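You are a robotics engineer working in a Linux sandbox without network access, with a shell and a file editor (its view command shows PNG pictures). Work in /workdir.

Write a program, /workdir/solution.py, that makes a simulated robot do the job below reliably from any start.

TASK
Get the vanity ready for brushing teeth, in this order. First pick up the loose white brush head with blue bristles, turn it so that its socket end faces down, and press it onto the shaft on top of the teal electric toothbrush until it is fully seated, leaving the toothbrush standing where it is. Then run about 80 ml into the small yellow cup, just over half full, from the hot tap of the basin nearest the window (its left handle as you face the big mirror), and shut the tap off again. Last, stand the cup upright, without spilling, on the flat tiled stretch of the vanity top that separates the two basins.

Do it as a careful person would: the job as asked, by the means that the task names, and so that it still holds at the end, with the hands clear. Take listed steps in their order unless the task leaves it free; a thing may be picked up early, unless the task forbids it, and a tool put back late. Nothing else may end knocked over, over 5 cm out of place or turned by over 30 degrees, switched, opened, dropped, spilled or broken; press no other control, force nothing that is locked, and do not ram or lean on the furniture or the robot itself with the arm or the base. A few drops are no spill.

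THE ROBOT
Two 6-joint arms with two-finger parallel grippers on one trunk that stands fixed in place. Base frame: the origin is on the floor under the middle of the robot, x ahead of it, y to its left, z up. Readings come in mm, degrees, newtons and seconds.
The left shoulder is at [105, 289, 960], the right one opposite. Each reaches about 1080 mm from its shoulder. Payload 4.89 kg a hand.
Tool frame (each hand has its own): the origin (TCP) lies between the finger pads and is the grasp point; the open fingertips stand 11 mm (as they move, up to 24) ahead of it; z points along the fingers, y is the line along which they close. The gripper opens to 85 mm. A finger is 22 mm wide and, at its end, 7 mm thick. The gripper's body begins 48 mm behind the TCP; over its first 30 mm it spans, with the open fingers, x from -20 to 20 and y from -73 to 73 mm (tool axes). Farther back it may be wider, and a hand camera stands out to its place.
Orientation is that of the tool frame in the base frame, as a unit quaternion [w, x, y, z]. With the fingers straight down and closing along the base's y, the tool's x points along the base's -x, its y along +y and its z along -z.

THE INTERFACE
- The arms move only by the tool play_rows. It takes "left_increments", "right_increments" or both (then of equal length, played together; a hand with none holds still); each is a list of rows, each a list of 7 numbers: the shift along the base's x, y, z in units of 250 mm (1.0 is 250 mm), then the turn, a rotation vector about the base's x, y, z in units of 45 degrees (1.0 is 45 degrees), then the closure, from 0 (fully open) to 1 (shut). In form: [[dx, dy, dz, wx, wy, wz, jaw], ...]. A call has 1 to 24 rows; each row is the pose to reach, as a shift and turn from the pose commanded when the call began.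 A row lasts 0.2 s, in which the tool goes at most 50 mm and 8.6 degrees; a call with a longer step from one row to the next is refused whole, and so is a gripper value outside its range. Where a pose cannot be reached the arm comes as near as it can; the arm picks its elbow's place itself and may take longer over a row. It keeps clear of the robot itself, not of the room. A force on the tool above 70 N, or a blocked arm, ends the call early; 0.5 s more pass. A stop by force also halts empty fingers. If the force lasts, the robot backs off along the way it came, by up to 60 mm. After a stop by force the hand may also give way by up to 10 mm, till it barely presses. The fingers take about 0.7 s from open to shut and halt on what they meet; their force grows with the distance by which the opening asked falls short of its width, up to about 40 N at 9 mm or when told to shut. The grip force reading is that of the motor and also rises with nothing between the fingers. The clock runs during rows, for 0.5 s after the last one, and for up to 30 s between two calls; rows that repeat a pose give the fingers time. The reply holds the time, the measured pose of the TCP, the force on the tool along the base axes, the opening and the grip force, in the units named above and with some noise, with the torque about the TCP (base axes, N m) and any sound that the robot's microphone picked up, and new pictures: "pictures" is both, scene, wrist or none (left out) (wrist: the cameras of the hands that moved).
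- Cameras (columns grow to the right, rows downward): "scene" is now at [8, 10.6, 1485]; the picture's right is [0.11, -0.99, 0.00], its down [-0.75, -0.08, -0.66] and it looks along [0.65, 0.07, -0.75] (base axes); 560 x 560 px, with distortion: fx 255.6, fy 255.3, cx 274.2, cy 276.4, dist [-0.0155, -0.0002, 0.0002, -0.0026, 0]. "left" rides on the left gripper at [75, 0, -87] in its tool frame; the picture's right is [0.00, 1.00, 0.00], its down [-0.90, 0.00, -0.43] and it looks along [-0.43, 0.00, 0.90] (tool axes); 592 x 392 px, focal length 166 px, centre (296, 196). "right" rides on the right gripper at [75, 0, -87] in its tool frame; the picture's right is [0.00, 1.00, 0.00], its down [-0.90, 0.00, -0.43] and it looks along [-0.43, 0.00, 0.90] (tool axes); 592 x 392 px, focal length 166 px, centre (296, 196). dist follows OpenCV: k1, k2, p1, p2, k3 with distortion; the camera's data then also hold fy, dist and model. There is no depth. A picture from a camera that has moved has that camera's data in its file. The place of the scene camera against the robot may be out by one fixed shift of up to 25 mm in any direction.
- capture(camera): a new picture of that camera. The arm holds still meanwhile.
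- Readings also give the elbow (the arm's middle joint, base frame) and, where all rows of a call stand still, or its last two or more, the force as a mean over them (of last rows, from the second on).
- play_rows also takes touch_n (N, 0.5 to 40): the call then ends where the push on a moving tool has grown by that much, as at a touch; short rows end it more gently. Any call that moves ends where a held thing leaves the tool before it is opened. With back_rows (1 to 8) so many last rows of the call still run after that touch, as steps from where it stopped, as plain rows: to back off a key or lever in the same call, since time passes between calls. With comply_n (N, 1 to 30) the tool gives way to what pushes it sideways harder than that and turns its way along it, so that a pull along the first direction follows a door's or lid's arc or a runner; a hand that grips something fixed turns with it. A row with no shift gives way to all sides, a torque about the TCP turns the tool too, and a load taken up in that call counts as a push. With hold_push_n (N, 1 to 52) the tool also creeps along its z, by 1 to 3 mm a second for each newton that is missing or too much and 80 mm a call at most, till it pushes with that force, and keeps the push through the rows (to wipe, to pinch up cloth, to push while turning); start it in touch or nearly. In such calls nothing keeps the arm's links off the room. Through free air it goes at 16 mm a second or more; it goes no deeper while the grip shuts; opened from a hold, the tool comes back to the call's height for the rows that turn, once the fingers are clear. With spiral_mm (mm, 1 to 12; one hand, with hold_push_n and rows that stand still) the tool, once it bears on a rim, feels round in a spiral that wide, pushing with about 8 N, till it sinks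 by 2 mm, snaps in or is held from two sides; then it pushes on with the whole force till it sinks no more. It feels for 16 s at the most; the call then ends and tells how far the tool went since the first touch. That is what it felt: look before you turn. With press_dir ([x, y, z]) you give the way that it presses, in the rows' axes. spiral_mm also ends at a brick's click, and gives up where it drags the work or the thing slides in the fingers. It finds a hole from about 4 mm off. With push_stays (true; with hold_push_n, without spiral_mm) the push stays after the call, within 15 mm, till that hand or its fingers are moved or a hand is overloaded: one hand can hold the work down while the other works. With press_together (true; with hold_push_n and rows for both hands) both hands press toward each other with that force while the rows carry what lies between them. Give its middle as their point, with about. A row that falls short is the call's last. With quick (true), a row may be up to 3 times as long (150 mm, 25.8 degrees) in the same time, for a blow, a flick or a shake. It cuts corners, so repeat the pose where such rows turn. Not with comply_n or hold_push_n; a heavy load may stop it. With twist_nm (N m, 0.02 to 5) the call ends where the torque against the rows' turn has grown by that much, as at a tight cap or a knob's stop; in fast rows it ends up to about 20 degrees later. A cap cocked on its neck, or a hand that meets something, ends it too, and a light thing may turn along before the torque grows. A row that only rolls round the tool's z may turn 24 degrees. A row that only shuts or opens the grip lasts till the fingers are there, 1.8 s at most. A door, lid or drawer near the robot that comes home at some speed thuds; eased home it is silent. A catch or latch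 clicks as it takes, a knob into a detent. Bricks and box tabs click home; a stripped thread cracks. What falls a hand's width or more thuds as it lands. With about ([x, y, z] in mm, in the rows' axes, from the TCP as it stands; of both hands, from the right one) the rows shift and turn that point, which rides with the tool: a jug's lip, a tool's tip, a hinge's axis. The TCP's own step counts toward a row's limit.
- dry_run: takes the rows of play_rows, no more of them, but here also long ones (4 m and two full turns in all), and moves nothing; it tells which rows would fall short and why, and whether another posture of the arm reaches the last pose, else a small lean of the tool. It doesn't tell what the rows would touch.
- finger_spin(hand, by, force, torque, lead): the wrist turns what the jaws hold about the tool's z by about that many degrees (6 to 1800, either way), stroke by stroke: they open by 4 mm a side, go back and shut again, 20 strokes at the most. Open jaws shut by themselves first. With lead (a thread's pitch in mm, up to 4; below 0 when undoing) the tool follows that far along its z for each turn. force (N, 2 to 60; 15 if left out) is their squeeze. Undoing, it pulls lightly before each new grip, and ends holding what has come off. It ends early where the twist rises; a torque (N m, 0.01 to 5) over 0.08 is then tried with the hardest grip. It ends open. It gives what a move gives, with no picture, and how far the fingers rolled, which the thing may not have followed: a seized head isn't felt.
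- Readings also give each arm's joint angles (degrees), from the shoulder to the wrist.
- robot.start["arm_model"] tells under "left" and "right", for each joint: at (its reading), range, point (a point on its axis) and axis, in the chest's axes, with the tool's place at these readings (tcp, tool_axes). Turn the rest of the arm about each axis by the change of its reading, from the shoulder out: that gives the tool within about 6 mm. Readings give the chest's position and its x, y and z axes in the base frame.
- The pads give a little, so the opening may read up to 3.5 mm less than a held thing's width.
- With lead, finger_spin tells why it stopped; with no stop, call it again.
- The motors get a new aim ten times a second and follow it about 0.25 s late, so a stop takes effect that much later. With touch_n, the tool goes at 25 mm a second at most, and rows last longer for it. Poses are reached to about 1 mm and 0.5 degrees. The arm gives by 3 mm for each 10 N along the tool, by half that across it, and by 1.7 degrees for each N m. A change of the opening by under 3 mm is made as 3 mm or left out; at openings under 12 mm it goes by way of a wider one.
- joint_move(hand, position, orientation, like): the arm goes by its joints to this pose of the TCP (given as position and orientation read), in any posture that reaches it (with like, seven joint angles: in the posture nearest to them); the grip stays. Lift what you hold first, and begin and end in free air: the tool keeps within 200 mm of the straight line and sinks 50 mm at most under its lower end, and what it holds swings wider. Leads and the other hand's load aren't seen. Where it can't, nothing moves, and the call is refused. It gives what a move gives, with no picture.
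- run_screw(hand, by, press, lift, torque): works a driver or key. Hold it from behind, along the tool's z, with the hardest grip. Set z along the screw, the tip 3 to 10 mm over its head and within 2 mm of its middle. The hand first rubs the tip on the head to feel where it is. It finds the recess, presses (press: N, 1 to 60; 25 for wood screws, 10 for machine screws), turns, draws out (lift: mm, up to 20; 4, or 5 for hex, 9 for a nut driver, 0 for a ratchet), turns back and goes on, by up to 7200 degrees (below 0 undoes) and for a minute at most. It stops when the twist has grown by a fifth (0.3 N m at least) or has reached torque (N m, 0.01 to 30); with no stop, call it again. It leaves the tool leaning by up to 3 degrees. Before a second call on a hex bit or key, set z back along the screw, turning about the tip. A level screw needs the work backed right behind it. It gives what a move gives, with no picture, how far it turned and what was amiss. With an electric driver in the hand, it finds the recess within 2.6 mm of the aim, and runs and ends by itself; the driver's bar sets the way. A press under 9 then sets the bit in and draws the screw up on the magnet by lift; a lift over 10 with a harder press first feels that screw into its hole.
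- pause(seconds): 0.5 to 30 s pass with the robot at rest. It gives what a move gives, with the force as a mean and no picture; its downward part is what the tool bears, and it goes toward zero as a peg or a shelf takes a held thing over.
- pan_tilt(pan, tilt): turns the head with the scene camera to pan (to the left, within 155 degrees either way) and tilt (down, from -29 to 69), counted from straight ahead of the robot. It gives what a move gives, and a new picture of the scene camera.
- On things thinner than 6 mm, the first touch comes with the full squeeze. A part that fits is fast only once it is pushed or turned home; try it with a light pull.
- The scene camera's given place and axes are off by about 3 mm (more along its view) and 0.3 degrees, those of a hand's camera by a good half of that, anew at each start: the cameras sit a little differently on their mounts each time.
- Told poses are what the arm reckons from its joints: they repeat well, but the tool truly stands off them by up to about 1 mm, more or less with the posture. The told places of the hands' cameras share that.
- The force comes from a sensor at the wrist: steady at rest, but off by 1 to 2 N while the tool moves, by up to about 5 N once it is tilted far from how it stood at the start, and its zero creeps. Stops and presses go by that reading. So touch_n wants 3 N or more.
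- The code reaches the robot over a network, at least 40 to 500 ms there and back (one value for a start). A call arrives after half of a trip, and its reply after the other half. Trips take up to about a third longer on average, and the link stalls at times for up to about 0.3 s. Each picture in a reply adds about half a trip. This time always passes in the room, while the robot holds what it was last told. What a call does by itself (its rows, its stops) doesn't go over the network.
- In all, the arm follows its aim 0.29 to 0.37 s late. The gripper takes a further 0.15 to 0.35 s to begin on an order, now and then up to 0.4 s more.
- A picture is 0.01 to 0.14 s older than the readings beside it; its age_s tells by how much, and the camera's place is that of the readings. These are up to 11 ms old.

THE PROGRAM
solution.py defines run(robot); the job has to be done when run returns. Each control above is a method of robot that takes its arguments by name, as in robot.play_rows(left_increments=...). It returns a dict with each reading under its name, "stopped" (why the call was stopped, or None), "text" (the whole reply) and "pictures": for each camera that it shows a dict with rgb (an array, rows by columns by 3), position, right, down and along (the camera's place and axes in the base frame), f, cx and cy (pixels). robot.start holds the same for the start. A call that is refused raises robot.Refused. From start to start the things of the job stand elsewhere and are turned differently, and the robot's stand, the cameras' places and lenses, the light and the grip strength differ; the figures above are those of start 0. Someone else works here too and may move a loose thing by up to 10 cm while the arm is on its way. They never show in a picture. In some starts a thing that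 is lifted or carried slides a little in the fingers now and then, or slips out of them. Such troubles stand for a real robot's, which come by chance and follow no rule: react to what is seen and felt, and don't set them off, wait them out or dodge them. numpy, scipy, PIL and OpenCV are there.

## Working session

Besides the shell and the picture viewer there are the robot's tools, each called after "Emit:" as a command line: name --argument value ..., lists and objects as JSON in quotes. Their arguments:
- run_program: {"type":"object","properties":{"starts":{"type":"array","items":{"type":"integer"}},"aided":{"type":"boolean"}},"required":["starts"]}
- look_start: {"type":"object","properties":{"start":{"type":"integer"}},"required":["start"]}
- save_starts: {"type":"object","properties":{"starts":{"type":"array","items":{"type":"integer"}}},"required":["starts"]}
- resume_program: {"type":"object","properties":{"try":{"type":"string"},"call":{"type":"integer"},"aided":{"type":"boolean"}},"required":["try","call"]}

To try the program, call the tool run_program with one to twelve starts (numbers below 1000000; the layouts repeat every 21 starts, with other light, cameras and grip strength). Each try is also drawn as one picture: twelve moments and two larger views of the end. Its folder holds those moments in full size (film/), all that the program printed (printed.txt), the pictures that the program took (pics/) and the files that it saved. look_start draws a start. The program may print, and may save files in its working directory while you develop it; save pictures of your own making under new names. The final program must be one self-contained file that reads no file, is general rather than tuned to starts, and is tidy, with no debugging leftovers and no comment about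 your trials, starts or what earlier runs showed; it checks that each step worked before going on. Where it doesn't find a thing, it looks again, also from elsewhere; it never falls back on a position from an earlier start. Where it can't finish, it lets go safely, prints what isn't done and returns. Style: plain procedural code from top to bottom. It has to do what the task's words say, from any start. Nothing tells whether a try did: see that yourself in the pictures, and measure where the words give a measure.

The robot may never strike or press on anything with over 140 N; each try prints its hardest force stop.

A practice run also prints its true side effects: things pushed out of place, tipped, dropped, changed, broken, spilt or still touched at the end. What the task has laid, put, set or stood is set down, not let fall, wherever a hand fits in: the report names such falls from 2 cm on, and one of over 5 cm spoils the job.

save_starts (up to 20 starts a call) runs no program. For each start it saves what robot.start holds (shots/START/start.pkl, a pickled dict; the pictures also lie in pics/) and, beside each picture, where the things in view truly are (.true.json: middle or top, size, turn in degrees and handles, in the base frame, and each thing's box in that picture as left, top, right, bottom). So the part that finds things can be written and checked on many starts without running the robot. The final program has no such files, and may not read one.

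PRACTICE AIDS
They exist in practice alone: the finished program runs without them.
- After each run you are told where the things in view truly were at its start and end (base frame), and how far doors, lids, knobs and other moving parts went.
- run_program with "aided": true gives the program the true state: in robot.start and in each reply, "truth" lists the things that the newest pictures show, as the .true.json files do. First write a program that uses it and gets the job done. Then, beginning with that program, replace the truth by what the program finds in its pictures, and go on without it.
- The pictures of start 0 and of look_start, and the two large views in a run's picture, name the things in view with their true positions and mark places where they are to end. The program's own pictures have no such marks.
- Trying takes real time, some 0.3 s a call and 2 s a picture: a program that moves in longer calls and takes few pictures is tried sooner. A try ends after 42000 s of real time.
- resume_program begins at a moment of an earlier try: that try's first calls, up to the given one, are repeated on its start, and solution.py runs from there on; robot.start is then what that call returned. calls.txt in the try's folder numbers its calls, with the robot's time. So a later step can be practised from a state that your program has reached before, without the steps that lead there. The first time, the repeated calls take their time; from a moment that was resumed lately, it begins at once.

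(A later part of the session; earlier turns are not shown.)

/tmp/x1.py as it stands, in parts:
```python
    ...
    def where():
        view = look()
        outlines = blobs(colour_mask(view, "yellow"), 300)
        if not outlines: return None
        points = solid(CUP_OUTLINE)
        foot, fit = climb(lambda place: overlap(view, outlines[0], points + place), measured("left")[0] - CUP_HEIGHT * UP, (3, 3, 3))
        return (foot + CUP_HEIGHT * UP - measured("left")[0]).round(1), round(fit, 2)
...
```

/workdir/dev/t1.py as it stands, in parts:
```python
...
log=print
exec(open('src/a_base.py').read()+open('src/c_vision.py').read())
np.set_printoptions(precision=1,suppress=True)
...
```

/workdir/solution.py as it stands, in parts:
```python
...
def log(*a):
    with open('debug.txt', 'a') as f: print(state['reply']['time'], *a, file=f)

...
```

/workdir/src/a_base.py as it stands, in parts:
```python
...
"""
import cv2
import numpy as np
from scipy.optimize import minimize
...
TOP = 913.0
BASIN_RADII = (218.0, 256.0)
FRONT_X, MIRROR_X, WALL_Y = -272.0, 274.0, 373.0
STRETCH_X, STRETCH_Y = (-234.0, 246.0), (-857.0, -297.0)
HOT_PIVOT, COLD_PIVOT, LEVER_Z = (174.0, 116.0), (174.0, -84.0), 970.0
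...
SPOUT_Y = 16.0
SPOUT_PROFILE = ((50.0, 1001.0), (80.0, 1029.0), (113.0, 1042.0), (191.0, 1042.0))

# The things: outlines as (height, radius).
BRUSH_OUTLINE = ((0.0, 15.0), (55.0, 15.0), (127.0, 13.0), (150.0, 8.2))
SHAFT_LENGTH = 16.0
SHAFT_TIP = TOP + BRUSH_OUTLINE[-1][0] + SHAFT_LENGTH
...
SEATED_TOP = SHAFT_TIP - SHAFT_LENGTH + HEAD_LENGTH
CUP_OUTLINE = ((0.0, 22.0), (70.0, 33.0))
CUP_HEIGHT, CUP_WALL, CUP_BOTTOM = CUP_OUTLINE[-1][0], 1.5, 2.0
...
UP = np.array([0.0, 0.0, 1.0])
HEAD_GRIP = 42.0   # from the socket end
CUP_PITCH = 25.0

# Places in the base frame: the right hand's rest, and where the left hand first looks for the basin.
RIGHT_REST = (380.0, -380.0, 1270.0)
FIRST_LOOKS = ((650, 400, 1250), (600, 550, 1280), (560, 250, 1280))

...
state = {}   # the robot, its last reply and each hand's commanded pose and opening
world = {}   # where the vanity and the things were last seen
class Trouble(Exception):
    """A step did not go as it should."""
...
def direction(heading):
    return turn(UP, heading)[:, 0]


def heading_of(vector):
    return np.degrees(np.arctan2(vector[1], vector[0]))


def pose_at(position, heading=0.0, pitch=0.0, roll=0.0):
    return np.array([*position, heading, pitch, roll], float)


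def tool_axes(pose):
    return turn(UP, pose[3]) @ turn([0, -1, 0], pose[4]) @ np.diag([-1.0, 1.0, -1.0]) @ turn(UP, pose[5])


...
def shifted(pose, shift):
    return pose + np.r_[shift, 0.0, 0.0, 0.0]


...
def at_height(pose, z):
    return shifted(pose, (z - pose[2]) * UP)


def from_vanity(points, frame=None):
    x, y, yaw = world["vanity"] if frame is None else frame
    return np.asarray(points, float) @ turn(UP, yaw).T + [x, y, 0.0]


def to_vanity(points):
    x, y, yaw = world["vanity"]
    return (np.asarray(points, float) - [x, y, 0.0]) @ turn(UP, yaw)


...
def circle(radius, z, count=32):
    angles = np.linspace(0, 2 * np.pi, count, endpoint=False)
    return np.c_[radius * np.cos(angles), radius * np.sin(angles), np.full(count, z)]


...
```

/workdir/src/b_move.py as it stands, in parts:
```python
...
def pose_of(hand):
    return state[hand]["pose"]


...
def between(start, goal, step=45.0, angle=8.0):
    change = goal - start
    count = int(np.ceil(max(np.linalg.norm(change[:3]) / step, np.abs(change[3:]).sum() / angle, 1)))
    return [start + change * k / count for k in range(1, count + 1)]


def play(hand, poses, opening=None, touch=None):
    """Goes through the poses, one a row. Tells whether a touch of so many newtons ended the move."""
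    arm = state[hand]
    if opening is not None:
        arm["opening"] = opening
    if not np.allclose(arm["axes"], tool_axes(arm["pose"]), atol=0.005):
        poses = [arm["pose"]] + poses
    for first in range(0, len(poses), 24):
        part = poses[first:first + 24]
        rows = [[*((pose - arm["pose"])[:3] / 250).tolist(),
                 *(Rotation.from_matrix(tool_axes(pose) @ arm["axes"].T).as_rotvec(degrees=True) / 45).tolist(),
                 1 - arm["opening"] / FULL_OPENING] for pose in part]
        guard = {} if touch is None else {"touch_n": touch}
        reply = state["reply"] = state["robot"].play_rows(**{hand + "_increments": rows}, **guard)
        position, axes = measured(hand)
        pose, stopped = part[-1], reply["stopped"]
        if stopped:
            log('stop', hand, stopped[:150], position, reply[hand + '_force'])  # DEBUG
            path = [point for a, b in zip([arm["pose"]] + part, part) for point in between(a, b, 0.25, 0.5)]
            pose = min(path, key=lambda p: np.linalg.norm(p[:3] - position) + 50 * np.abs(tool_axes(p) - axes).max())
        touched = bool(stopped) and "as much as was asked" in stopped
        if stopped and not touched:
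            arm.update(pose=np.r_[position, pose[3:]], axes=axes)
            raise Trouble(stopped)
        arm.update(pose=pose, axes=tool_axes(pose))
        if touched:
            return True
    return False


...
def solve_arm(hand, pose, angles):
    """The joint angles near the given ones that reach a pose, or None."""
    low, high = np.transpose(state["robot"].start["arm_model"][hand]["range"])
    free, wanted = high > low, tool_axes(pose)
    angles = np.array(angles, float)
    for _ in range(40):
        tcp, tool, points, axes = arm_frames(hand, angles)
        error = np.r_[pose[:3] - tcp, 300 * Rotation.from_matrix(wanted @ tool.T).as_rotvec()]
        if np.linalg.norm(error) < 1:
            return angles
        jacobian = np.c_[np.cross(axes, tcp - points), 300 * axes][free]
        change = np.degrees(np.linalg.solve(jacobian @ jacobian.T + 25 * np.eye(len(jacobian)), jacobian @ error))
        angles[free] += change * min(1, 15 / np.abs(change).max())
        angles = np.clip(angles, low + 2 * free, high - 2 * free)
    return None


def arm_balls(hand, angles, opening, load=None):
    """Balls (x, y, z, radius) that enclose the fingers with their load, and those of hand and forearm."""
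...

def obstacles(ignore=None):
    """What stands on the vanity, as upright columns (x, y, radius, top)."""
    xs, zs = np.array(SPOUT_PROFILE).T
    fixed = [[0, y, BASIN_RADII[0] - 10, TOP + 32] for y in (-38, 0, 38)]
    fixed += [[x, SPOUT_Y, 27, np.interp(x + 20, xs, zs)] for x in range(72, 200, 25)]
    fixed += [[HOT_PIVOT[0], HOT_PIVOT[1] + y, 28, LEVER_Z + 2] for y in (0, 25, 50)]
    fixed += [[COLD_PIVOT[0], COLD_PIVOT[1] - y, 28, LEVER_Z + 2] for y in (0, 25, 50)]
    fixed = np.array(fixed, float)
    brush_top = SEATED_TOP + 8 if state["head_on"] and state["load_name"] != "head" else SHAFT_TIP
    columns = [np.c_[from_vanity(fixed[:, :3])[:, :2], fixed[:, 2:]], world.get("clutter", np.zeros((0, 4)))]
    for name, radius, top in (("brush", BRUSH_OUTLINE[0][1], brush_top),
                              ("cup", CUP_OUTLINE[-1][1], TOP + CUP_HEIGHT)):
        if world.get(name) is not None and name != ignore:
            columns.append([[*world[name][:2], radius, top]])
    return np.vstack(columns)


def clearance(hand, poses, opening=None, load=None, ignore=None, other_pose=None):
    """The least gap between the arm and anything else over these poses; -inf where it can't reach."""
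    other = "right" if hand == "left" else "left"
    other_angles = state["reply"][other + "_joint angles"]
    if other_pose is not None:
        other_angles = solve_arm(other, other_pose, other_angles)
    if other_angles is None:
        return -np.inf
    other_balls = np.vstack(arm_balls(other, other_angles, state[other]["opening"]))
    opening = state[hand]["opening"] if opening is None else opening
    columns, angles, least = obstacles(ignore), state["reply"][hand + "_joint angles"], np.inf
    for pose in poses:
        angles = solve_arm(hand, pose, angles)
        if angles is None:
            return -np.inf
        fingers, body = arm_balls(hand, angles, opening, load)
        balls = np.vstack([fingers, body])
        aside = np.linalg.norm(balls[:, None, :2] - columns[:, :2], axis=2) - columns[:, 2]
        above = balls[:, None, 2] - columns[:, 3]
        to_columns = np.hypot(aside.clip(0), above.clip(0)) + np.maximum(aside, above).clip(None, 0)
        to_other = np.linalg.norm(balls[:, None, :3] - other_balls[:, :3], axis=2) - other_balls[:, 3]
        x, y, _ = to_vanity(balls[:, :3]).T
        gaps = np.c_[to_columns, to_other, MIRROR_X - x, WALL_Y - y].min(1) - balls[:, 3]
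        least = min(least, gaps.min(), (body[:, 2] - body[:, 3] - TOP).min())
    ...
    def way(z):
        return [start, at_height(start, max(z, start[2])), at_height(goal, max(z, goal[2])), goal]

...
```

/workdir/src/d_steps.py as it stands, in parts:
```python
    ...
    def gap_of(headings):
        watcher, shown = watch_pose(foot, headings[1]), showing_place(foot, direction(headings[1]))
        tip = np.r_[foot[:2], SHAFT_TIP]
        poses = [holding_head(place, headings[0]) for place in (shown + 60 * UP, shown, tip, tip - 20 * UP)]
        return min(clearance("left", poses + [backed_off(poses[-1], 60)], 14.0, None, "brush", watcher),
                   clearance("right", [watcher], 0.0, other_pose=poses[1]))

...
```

Emit:
resume_program --try "019_start3" --call 1

```text
start 3: the program ran to its end; ended at 211 s after 99 calls; force stops 0; side effects: none; picture: runs/023_start3/film.png
truly, at the start (base frame, mm): electric toothbrush middle [487.0, 211.0, 996.0], turned 137.0 degrees; rinse cup middle [715.0, 83.0, 948.0], turned -10.0 degrees; vanity top top [720.0, -60.0, 913.0], turned 0.0 degrees; orange cleaning cloth middle [627.0, -101.0, 945.0], its own corners [[594.0, -234.0, 916.0], [742.0, -111.0, 916.0], [684.0, -11.0, 916.0], [494.0, -50.0, 916.0]], 57% lying open; grey cleaning cloth middle [529.0, 337.0, 926.0], its own corners [[425.0, 253.0, 867.0], [670.0, 289.0, 933.0], [667.0, 368.0, 895.0], [413.0, 414.0, 874.0]], 36% lying open; worn toothbrush head middle [615.0, 187.0, 920.0], turned 90.0 degrees
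truly, at the end (base frame, mm): electric toothbrush middle [487.0, 211.0, 996.0], turned 137.0 degrees; rinse cup middle [715.0, 83.0, 948.0], turned -10.0 degrees; vanity top top [720.0, -60.0, 913.0], turned 0.0 degrees; window side cold tap middle [888.0, 424.0, 959.0], turned to 0.0 degrees (shut 0.0, open 80.0); window side drain lift rod middle [921.0, 533.0, 973.0], slid to -0.0 (shut 0.0, open 24.0); worn toothbrush head middle [615.0, 187.0, 920.0], turned 90.0 degrees; window side hot tap middle [888.0, 642.0, 959.0], turned to 0.0 degrees (shut 0.0, open 80.0); window side drain stopper middle [685.0, 515.0, 801.0], slid to 0.0 (shut 0.0, open 8.0); grey cleaning cloth middle [529.0, 337.0, 926.0], its own corners [[425.0, 253.0, 867.0], [670.0, 289.0, 933.0], [667.0, 368.0, 895.0], [413.0, 414.0, 874.0]], 36% lying open; dish soap bottle lid middle [733.0, -312.0, 1107.0], turned to -0.0 degrees (shut 0.0, open 150.0)
truly, parts that move: dish soap bottle lid turns from 0 (shut) to 150 (open) degrees: -0 at the start, -0 to -0 on the way, -0 at the end; window side cold tap turns from 0 (shut) to 80 (open) degrees: 0 at the start, 0 to 0 on the way, 0 at the end; window side hot tap turns from 0 (shut) to 80 (open) degrees: 0 at the start, 0 to 0 on the way, 0 at the end; window side drain stopper slides from 0 (shut) to 8 (open) mm: 0 at the start, 0 to 0 on the way, 0 at the end; window side top vanity drawer slides from 0 (shut) to 350 (open) mm: 0 at the start, 0 to 0 on the way, 0 at the end; window side drain lift rod slides from 0 (shut) to 24 (open) mm: -0 at the start, -0 to -0 on the way, -0 at the end
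[   0. -290.] -0.1 True [0.6, -0.6, 0.7]
[   0. -250.] 11.8 True [-0.5, -0.2, 1.3]
[   0. -235.] 11.7 True [-0.8, -0.3, 1.1]
[   0. -215.] 11.6 True [-0.4, -0.1, 1.7]
[   0. -195.] 11.9 True [-0.4, 0.0, 0.4]
[  -0. -175.] -1.0 True [-0.8, 0.2, -0.6]
[  -0. -139.] -76.3 True [-0.5, 0.8, 0.7]
[ -20. -100.] -107.4 True [0.6, 0.4, -0.8]
[-20. -50.] -126.5 False [0.1, 0.1, -0.2]
[-20.  50.] -126.4 False [0.5, -0.2, 0.3]
[-20. 100.] -111.8 True [-0.7, -1.0, 1.3]
[-20. 139.] -76.4 True [-0.5, -2.5, 0.4]
[ -0. 175.] 10.3 True [-0.5, -0.3, 2.3]
[ -0. 215.] 11.7 True [0.1, -0.2, 1.2]
[  0. 240.] 11.6 True [-0.4, -0.2, 1.6]
[10.  0.] -1.6 True [0.5, -0.4, 0.3]
[-70.   0.] -126.6 False [-0.1, 0.1, -0.4]
[-110.   20.] -95.7 True [-0.1, -0.7, 0.0]
[-144.   20.] -45.7 True [1.9, -0.6, -0.7]
[-170.   20.] 11.6 True [-0.7, -0.3, 1.5]
[-195.   20.] 11.6 True [-0.5, -0.6, 1.5]
[ 60. -95.] -35.1 True [-1.0, -0.2, 1.2]
[ 90. -95.] 11.7 True [-0.9, 0.2, 0.9]
[120. -85.] 11.6 True [0.1, -0.4, 2.2]
[ 130. -175.] 11.8 True [-0.2, -0.5, 1.1]
[ 150. -195.] 11.6 True [0.0, -0.6, 1.5]
```

```bash
cd /workdir; cp -r src /tmp/src_019; python - <<'E'
p='src/a_base.py'; s=open(p).read()
s=s.replace('''import cv2
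''','''import heapq
import itertools

import cv2
''')
s=s.replace('''BASIN_RADII = (218.0, 256.0)
''','''BASIN_RADII, BASIN_RIM = (218.0, 256.0), TOP + 12
BOWL_X, BOWL_RADII = -33.0, (128.0, 176.0, 148.0)
''')
s=s.replace('''
# The things: outlines''','''HUNG_CLOTH = ((-235.0, -183.0, 75.0), (-150.0, -186.0, 60.0), (-85.0, -189.0, 48.0))   # x, y, radius

# The things: outlines''')
s=s.replace('''CUP_PITCH = 25.0
''','''CUP_PITCH = 25.0
MARGIN = 20.0
JOINT_LOW = (-165, -46, 0, 4, -64, -145, -165)   # within these angles an arm keeps off the trunk and itself
JOINT_HIGH = (165, 110, 0, 155, 270, 145, 165)
''')
s=s.replace('''def pose_at(''','''def wrapped(heading):
    return (heading + 180) % 360 - 180


def pose_at(''')
open(p,'w').write(s)

p='src/b_move.py'; s=open(p).read()
s=s.replace('''        pose, stopped = part[-1], reply["stopped"]
''','''        pose, stopped = part[-1], reply["stopped"]
        if not stopped and "out of reach" in reply["text"]:
            stopped = "the %s arm did not get where it should" % hand
''')
s=s.replace('''    low, high = np.transpose(state["robot"].start["arm_model"][hand]["range"])
    free, wanted = high > low, tool_axes(pose)
''','''    free, wanted = np.greater(JOINT_HIGH, JOINT_LOW), tool_axes(pose)
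    low, high = np.minimum(JOINT_LOW, angles), np.maximum(JOINT_HIGH, angles)
''')
s=s.replace("np.clip(angles, low + 2 * free, high - 2 * free)","np.clip(angles, low, high)")
s=s.replace("    for _ in range(40):\n        tcp, tool","    for _ in range(25):\n        tcp, tool")
a=s.index('def obstacles')
s=s[:a]+'''def obstacles(ignore=None):
    """What stands on the vanity, as upright columns (x, y, radius, top)."""
    xs, zs = np.array(SPOUT_PROFILE).T
    fixed = [[x * (BASIN_RADII[0] - 25), y * (BASIN_RADII[1] - 25), 25, BASIN_RIM] for x, y, _ in circle(1, 0, 48)]
    fixed += [[*patch, TOP + 32] for patch in HUNG_CLOTH]
    fixed += [[x, SPOUT_Y, 27, np.interp(x + 20, xs, zs)] for x in range(72, 200, 25)]
    fixed += [[HOT_PIVOT[0], HOT_PIVOT[1] + y, 28, LEVER_Z + 2] for y in (0, 25, 50)]
    fixed += [[COLD_PIVOT[0], COLD_PIVOT[1] - y, 28, LEVER_Z + 2] for y in (0, 25, 50)]
    fixed = np.array(fixed, float)
    brush_top = SEATED_TOP + 8 if state["head_on"] and state["load_name"] != "head" else SHAFT_TIP
    columns = [np.c_[from_vanity(fixed[:, :3])[:, :2], fixed[:, 2:]], world.get("clutter", np.zeros((0, 4)))]
    for name, radius, top in (("brush", BRUSH_OUTLINE[0][1], brush_top),
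                              ("cup", CUP_OUTLINE[-1][1], TOP + CUP_HEIGHT)):
        if world.get(name) is not None and name != ignore:
            columns.append([[*world[name][:2], radius, top]])
    return np.vstack(columns)


def over_ground(points):
    """How far points lie clear of the top, the basin's rim and its bowl."""
    x, y, z = to_vanity(points).T
    level = np.where(np.hypot(x / BASIN_RADII[0], y / BASIN_RADII[1]) < 1, BASIN_RIM, TOP)
    spread = np.hypot((x - BOWL_X) / BOWL_RADII[0], y / BOWL_RADII[1])
    inside = BOWL_RADII[0] * (1 - np.hypot(spread, (level - z).clip(0) / BOWL_RADII[2]))
    return np.where(spread < 1, np.hypot(inside.clip(0), (z - level).clip(0)) + inside.clip(None, 0), z - level)


def other_arm(hand, pose=None):
    """The balls of the other arm, as it stands or at a pose; None where it can't reach that."""
    other = "right" if hand == "left" else "left"
    angles = state["reply"][other + "_joint angles"] if pose is None else reach(other, pose)
    return None if angles is None else np.vstack(arm_balls(other, angles, state[other]["opening"]))


def reach(hand, pose):
    """The joint angles that an arm would have at a pose, or None."""
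    angles = np.array(state["reply"][hand + "_joint angles"], float)
    angles[-1] = np.clip(angles[-1] + pose[3] - pose_of(hand)[3], JOINT_LOW[-1], JOINT_HIGH[-1])
    return solve_arm(hand, pose, angles)


def arm_gap(fingers, body, columns, other, hover):
    """The least gap round an arm's balls. Fingers and load have room enough at hover over the ground."""
    balls = np.vstack([fingers, body])
    aside = np.linalg.norm(balls[:, None, :2] - columns[:, :2], axis=2) - columns[:, 2]
    above = balls[:, None, 2] - columns[:, 3]
    to_columns = np.hypot(aside.clip(0), above.clip(0)) + np.maximum(aside, above).clip(None, 0)
    to_other = np.linalg.norm(balls[:, None, :3] - other[:, :3], axis=2) - other[:, 3]
    x, y, _ = to_vanity(balls[:, :3]).T
    to_ground = over_ground(balls[:, :3]) - balls[:, 3]
    to_ground[:len(fingers)] = MARGIN + 2 * (to_ground[:len(fingers)] - hover)
    return min(to_ground.min(), (np.c_[to_columns, to_other, MIRROR_X - x, WALL_Y - y].min(1) - balls[:, 3]).min())


def clearance(hand, poses, opening, load=None, ignore=None, other_pose=None):
    """The least gap between the arm and anything else over these poses; -inf where it can't reach."""
    columns, other, angles, least = obstacles(ignore), other_arm(hand, other_pose), None, np.inf
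    for pose in poses:
        angles = reach(hand, pose) if angles is None else solve_arm(hand, pose, angles)
        if angles is None or other is None:
            return -np.inf
        least = min(least, arm_gap(*arm_balls(hand, angles, opening, load), columns, other, -5.0))
    return least


def roomiest(options, gap_of, enough=MARGIN):
    """The first option that leaves enough room, else the one that leaves the most; None if none fits."""
    best, best_gap = None, -3.0
    for option in options:
        gap = gap_of(option)
        if gap > best_gap + 1:
            best, best_gap = option, gap
        if gap >= enough:
            break
    log('   room', round(best_gap, 1))  # DEBUG
    return best


def find_way(hand, goal, opening, load):
    """The corners of a short way to a pose that keeps clear of everything, and low with a load."""
    start, columns, other = pose_of(hand), obstacles(), other_arm(hand)
    ends = [min(clearance(hand, [pose], opening, load), MARGIN) for pose in (start, goal)]
    if load is None and clearance(hand, between(start, goal, 20), opening) >= min(ends) - 1 > MARGIN / 2:
        return [start, goal]
    low = min(start[2], goal[2])
    line = [at_height(pose, low) for pose in [start] + between(start, goal, 20)]
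    side, rise = 20 * direction(heading_of(goal - start) + 90), 12.0 if load is not None else 24.0
    first, last = (0, 0, round((start[2] - low) / rise)), (len(line) - 1, 0, round((goal[2] - low) / rise))
    queue, ways = [(0.0, 0.0, first, None, tuple(state["reply"][hand + "_joint angles"]))], {}
    while queue and len(ways) < 4000:
        _, cost, node, before, angles = heapq.heappop(queue)
        if node in ways:
            continue
        pose = shifted(line[node[0]], node[1] * side + node[2] * rise * UP)
        ways[node] = ways.get(before, []) + [pose]
        if node == last:
            log('   way', len(ways), len(ways[node]), round(cost), np.round(ends), max(p[2] for p in ways[node]).round())  # DEBUG
            return [start] + ways[node][1:-1] + [goal]
        angles = solve_arm(hand, pose, angles)
        if angles is None:
            continue
        away = np.linalg.norm(np.subtract([first, last], node) * [20, 20, rise], axis=1)
        lack = min(MARGIN, *(ends + away / 4)) - arm_gap(*arm_balls(hand, angles, opening, load), columns, other, 8.0)
        if lack > 12 and before is not None:
            continue
        cost += 10 * np.clip(lack, 0, 12) + (0 if load is None else 0.1 * node[2] * rise)
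        for step in itertools.product((0, 1), (-1, 0, 1), (-1, 0, 1)):
            ahead = tuple(np.add(node, step).tolist())
            if ahead not in ways and ahead[0] <= last[0] and abs(ahead[1]) <= 12 and 0 <= ahead[2] * rise <= 1360 - low:
                length, rest = np.linalg.norm(np.array([step, np.subtract(last, ahead)]) * [20, 20, rise], axis=1)
                heapq.heappush(queue, (cost + length + 1.3 * rest, cost + length, ahead, node, tuple(angles)))
    raise Trouble("there is no way for the %s arm" % hand)


def travel(hand, goal, opening=None):
    """Goes to a pose, round or over whatever is in the way."""
    load = state["load"] if hand == "left" else None
    corners = find_way(hand, goal, max(state[hand]["opening"], opening or 0), load)
    play(hand, [pose for a, b in zip(corners, corners[1:]) for pose in between(a, b)], opening)
'''
open(p,'w').write(s)
E
grep -n "roomiest\|travel(" src/d_steps.py
```

```text
45:            travel(hand, pose, FULL_OPENING)
107:        pitch = roomiest((-15, -20, -10, -26, -5), lambda pitch: clearance(
109:        travel("left", shifted(head_grasp(lie, pitch), 100 * UP), 40.0)
169:    return roomiest(options, gap_of, 15.0)
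177:        travel("right", watch_pose(foot, watch), 0.0)
189:    travel("left", holding_head(showing_place(foot, sight) + 60 * UP, heading))
271:    travel("left", backed_off(over, 50), 0.0)
305:    travel("right", pose_at(RIGHT_REST), FULL_OPENING)
313:            travel("right", pose, FULL_OPENING)
329:        travel("left", vanity_pose(place, 0, 20), FULL_OPENING)
348:    travel("left", aloft(start, 40, 120), 60.0)
409:        heading = roomiest(cup_headings(), lambda heading: room_at_cup(foot, heading))
410:        travel("left", backed_off(cup_grasp(foot, heading), 90), FULL_OPENING)
434:    foot, heading = roomiest(options, lambda option: room_at_cup(*option))
436:    travel("left", shifted(grasp, 15 * UP), step=22)
470:    travel("left", at_height(beside, TOP + CUP_HEIGHT + 55), step=25)
523:        travel("left", vanity_pose(*STRETCH_LOOKS[0]))
```

```bash
cd /workdir; for s in 5 10 16 21; do grep -E "yellow|grip cup" runs/019_start$s/debug.txt | awk '{printf "%s ", ($2=="grip"? "|GRIP|" : $NF)}'; echo; done; for s in 6 13; do grep -E "yellow|grip cup|stop left stopped" runs/019_start$s/debug.txt | awk '{printf "%s ", ($2=="grip"? "|GRIP|" : $2=="stop"? "|SLIP|": $NF)}'; echo; done; grep -h "cup in hand" runs/019_start*/debug.txt | cut -c1-60 | head -30
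```

```text
0.93 0.95 0.92 0.94 0.95 0.95 0.95 0.95 0.92 0.92 0.95 0.97 0.95 0.96 0.96 |GRIP| 0.97 0.96 0.96 0.97 0.97 |GRIP| 0.96 
0.96 0.98 0.94 0.93 0.9 0.9 0.54 0.93 0.98 0.98 0.59 0.62 0.99 0.98 0.98 0.98 |GRIP| 0.97 0.97 0.97 0.97 0.98 |GRIP| 0.97 
0.94 0.94 0.93 0.59 0.89 0.92 0.9 0.97 0.92 0.94 0.94 0.97 0.97 |GRIP| 0.97 0.94 0.95 0.97 0.98 |GRIP| 0.96 
0.94 0.97 0.93 0.53 0.56 0.97 0.97 0.59 0.5 0.59 0.97 0.98 |GRIP| 0.98 0.97 0.97 0.97 0.98 |GRIP| 0.97 
0.95 0.96 0.94 |SLIP| 0.87 0.9 0.89 0.9 0.97 |SLIP| 0.88 0.95 0.95 0.73 0.76 0.77 0.96 0.97 |GRIP| |SLIP| 0.97 0.97 0.97 0.97 |GRIP| |SLIP| 0.62 0.52 0.9 0.9 0.78 0.89 0.89 0.78 0.89 0.89 0.77 0.91 0.91 0.78 0.91 0.91 0.62 0.77 0.9 0.9 0.77 0.9 0.9 0.78 0.89 0.89 0.77 0.89 0.89 0.62 0.78 0.91 0.91 0.78 0.9 0.9 0.77 0.89 0.89 0.78 0.9 0.9 
0.91 0.97 0.91 0.93 0.97 |SLIP| 0.91 0.91 0.91 0.98 |SLIP| |SLIP| |SLIP| |SLIP| 0.91 0.94 0.94 0.97 0.97 |GRIP| |SLIP| 0.62 0.77 0.77 0.82 0.82 0.82 0.78 0.82 0.82 0.82 0.78 0.82 0.82 0.82 0.78 0.83 0.83 0.82 0.78 0.81 0.81 0.62 0.82 0.78 0.82 0.82 0.82 0.78 0.81 0.81 0.82 0.78 0.82 0.82 0.82 0.79 0.81 0.81 0.6 0.82 0.78 0.82 0.82 0.82 0.79 0.82 0.82 0.82 0.78 0.81 0.81 0.82 0.78 0.82 0.82 0.62 0.82 0.78 0.81 0.81 0.82 0.78 0.82 0.82 0.82 0.78 0.82 0.82 0.82 0.78 0.82 0.82 
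150.3    cup in hand [ 0.4 -0.5 -0.4] 0.98 35.75 [80 74 77 8
172.3    cup in hand [ 0.4 -0.4 -0.4] 0.99 35.75 [15  3  2  
177.9    cup in hand [ 0.4 -0.4 -0.4] 0.99 35.75 [14  3  2  
184.8    cup in hand [-0.8 -0.5  0.5] 0.98 36.5 [88 85 80 80
201.1    cup in hand [-0.8 -0.2  0.7] 0.98 36.5 [32  5  4  2
176.6    cup in hand [ 0.8  0.1 -0.2] 0.98 36.25 [79 84 83 8
194.1    cup in hand [ 0.6  0.2 -0.2] 0.98 36.25 [71 72 82 8
201.2    cup in hand [ 0.7  0.1 -0.3] 0.98 36.25 [78 33 32 3
134.0    cup in hand [ 1.5 -2.7 -2.3] 0.95 36.25 [92 83 84 8
152.2    cup in hand [ 1.3 -2.6 -1.6] 0.95 36.5 [67 34 31 62
157.0    cup in hand [ 1.3 -2.7 -1.5] 0.95 36.5 [64 35 32 35
```

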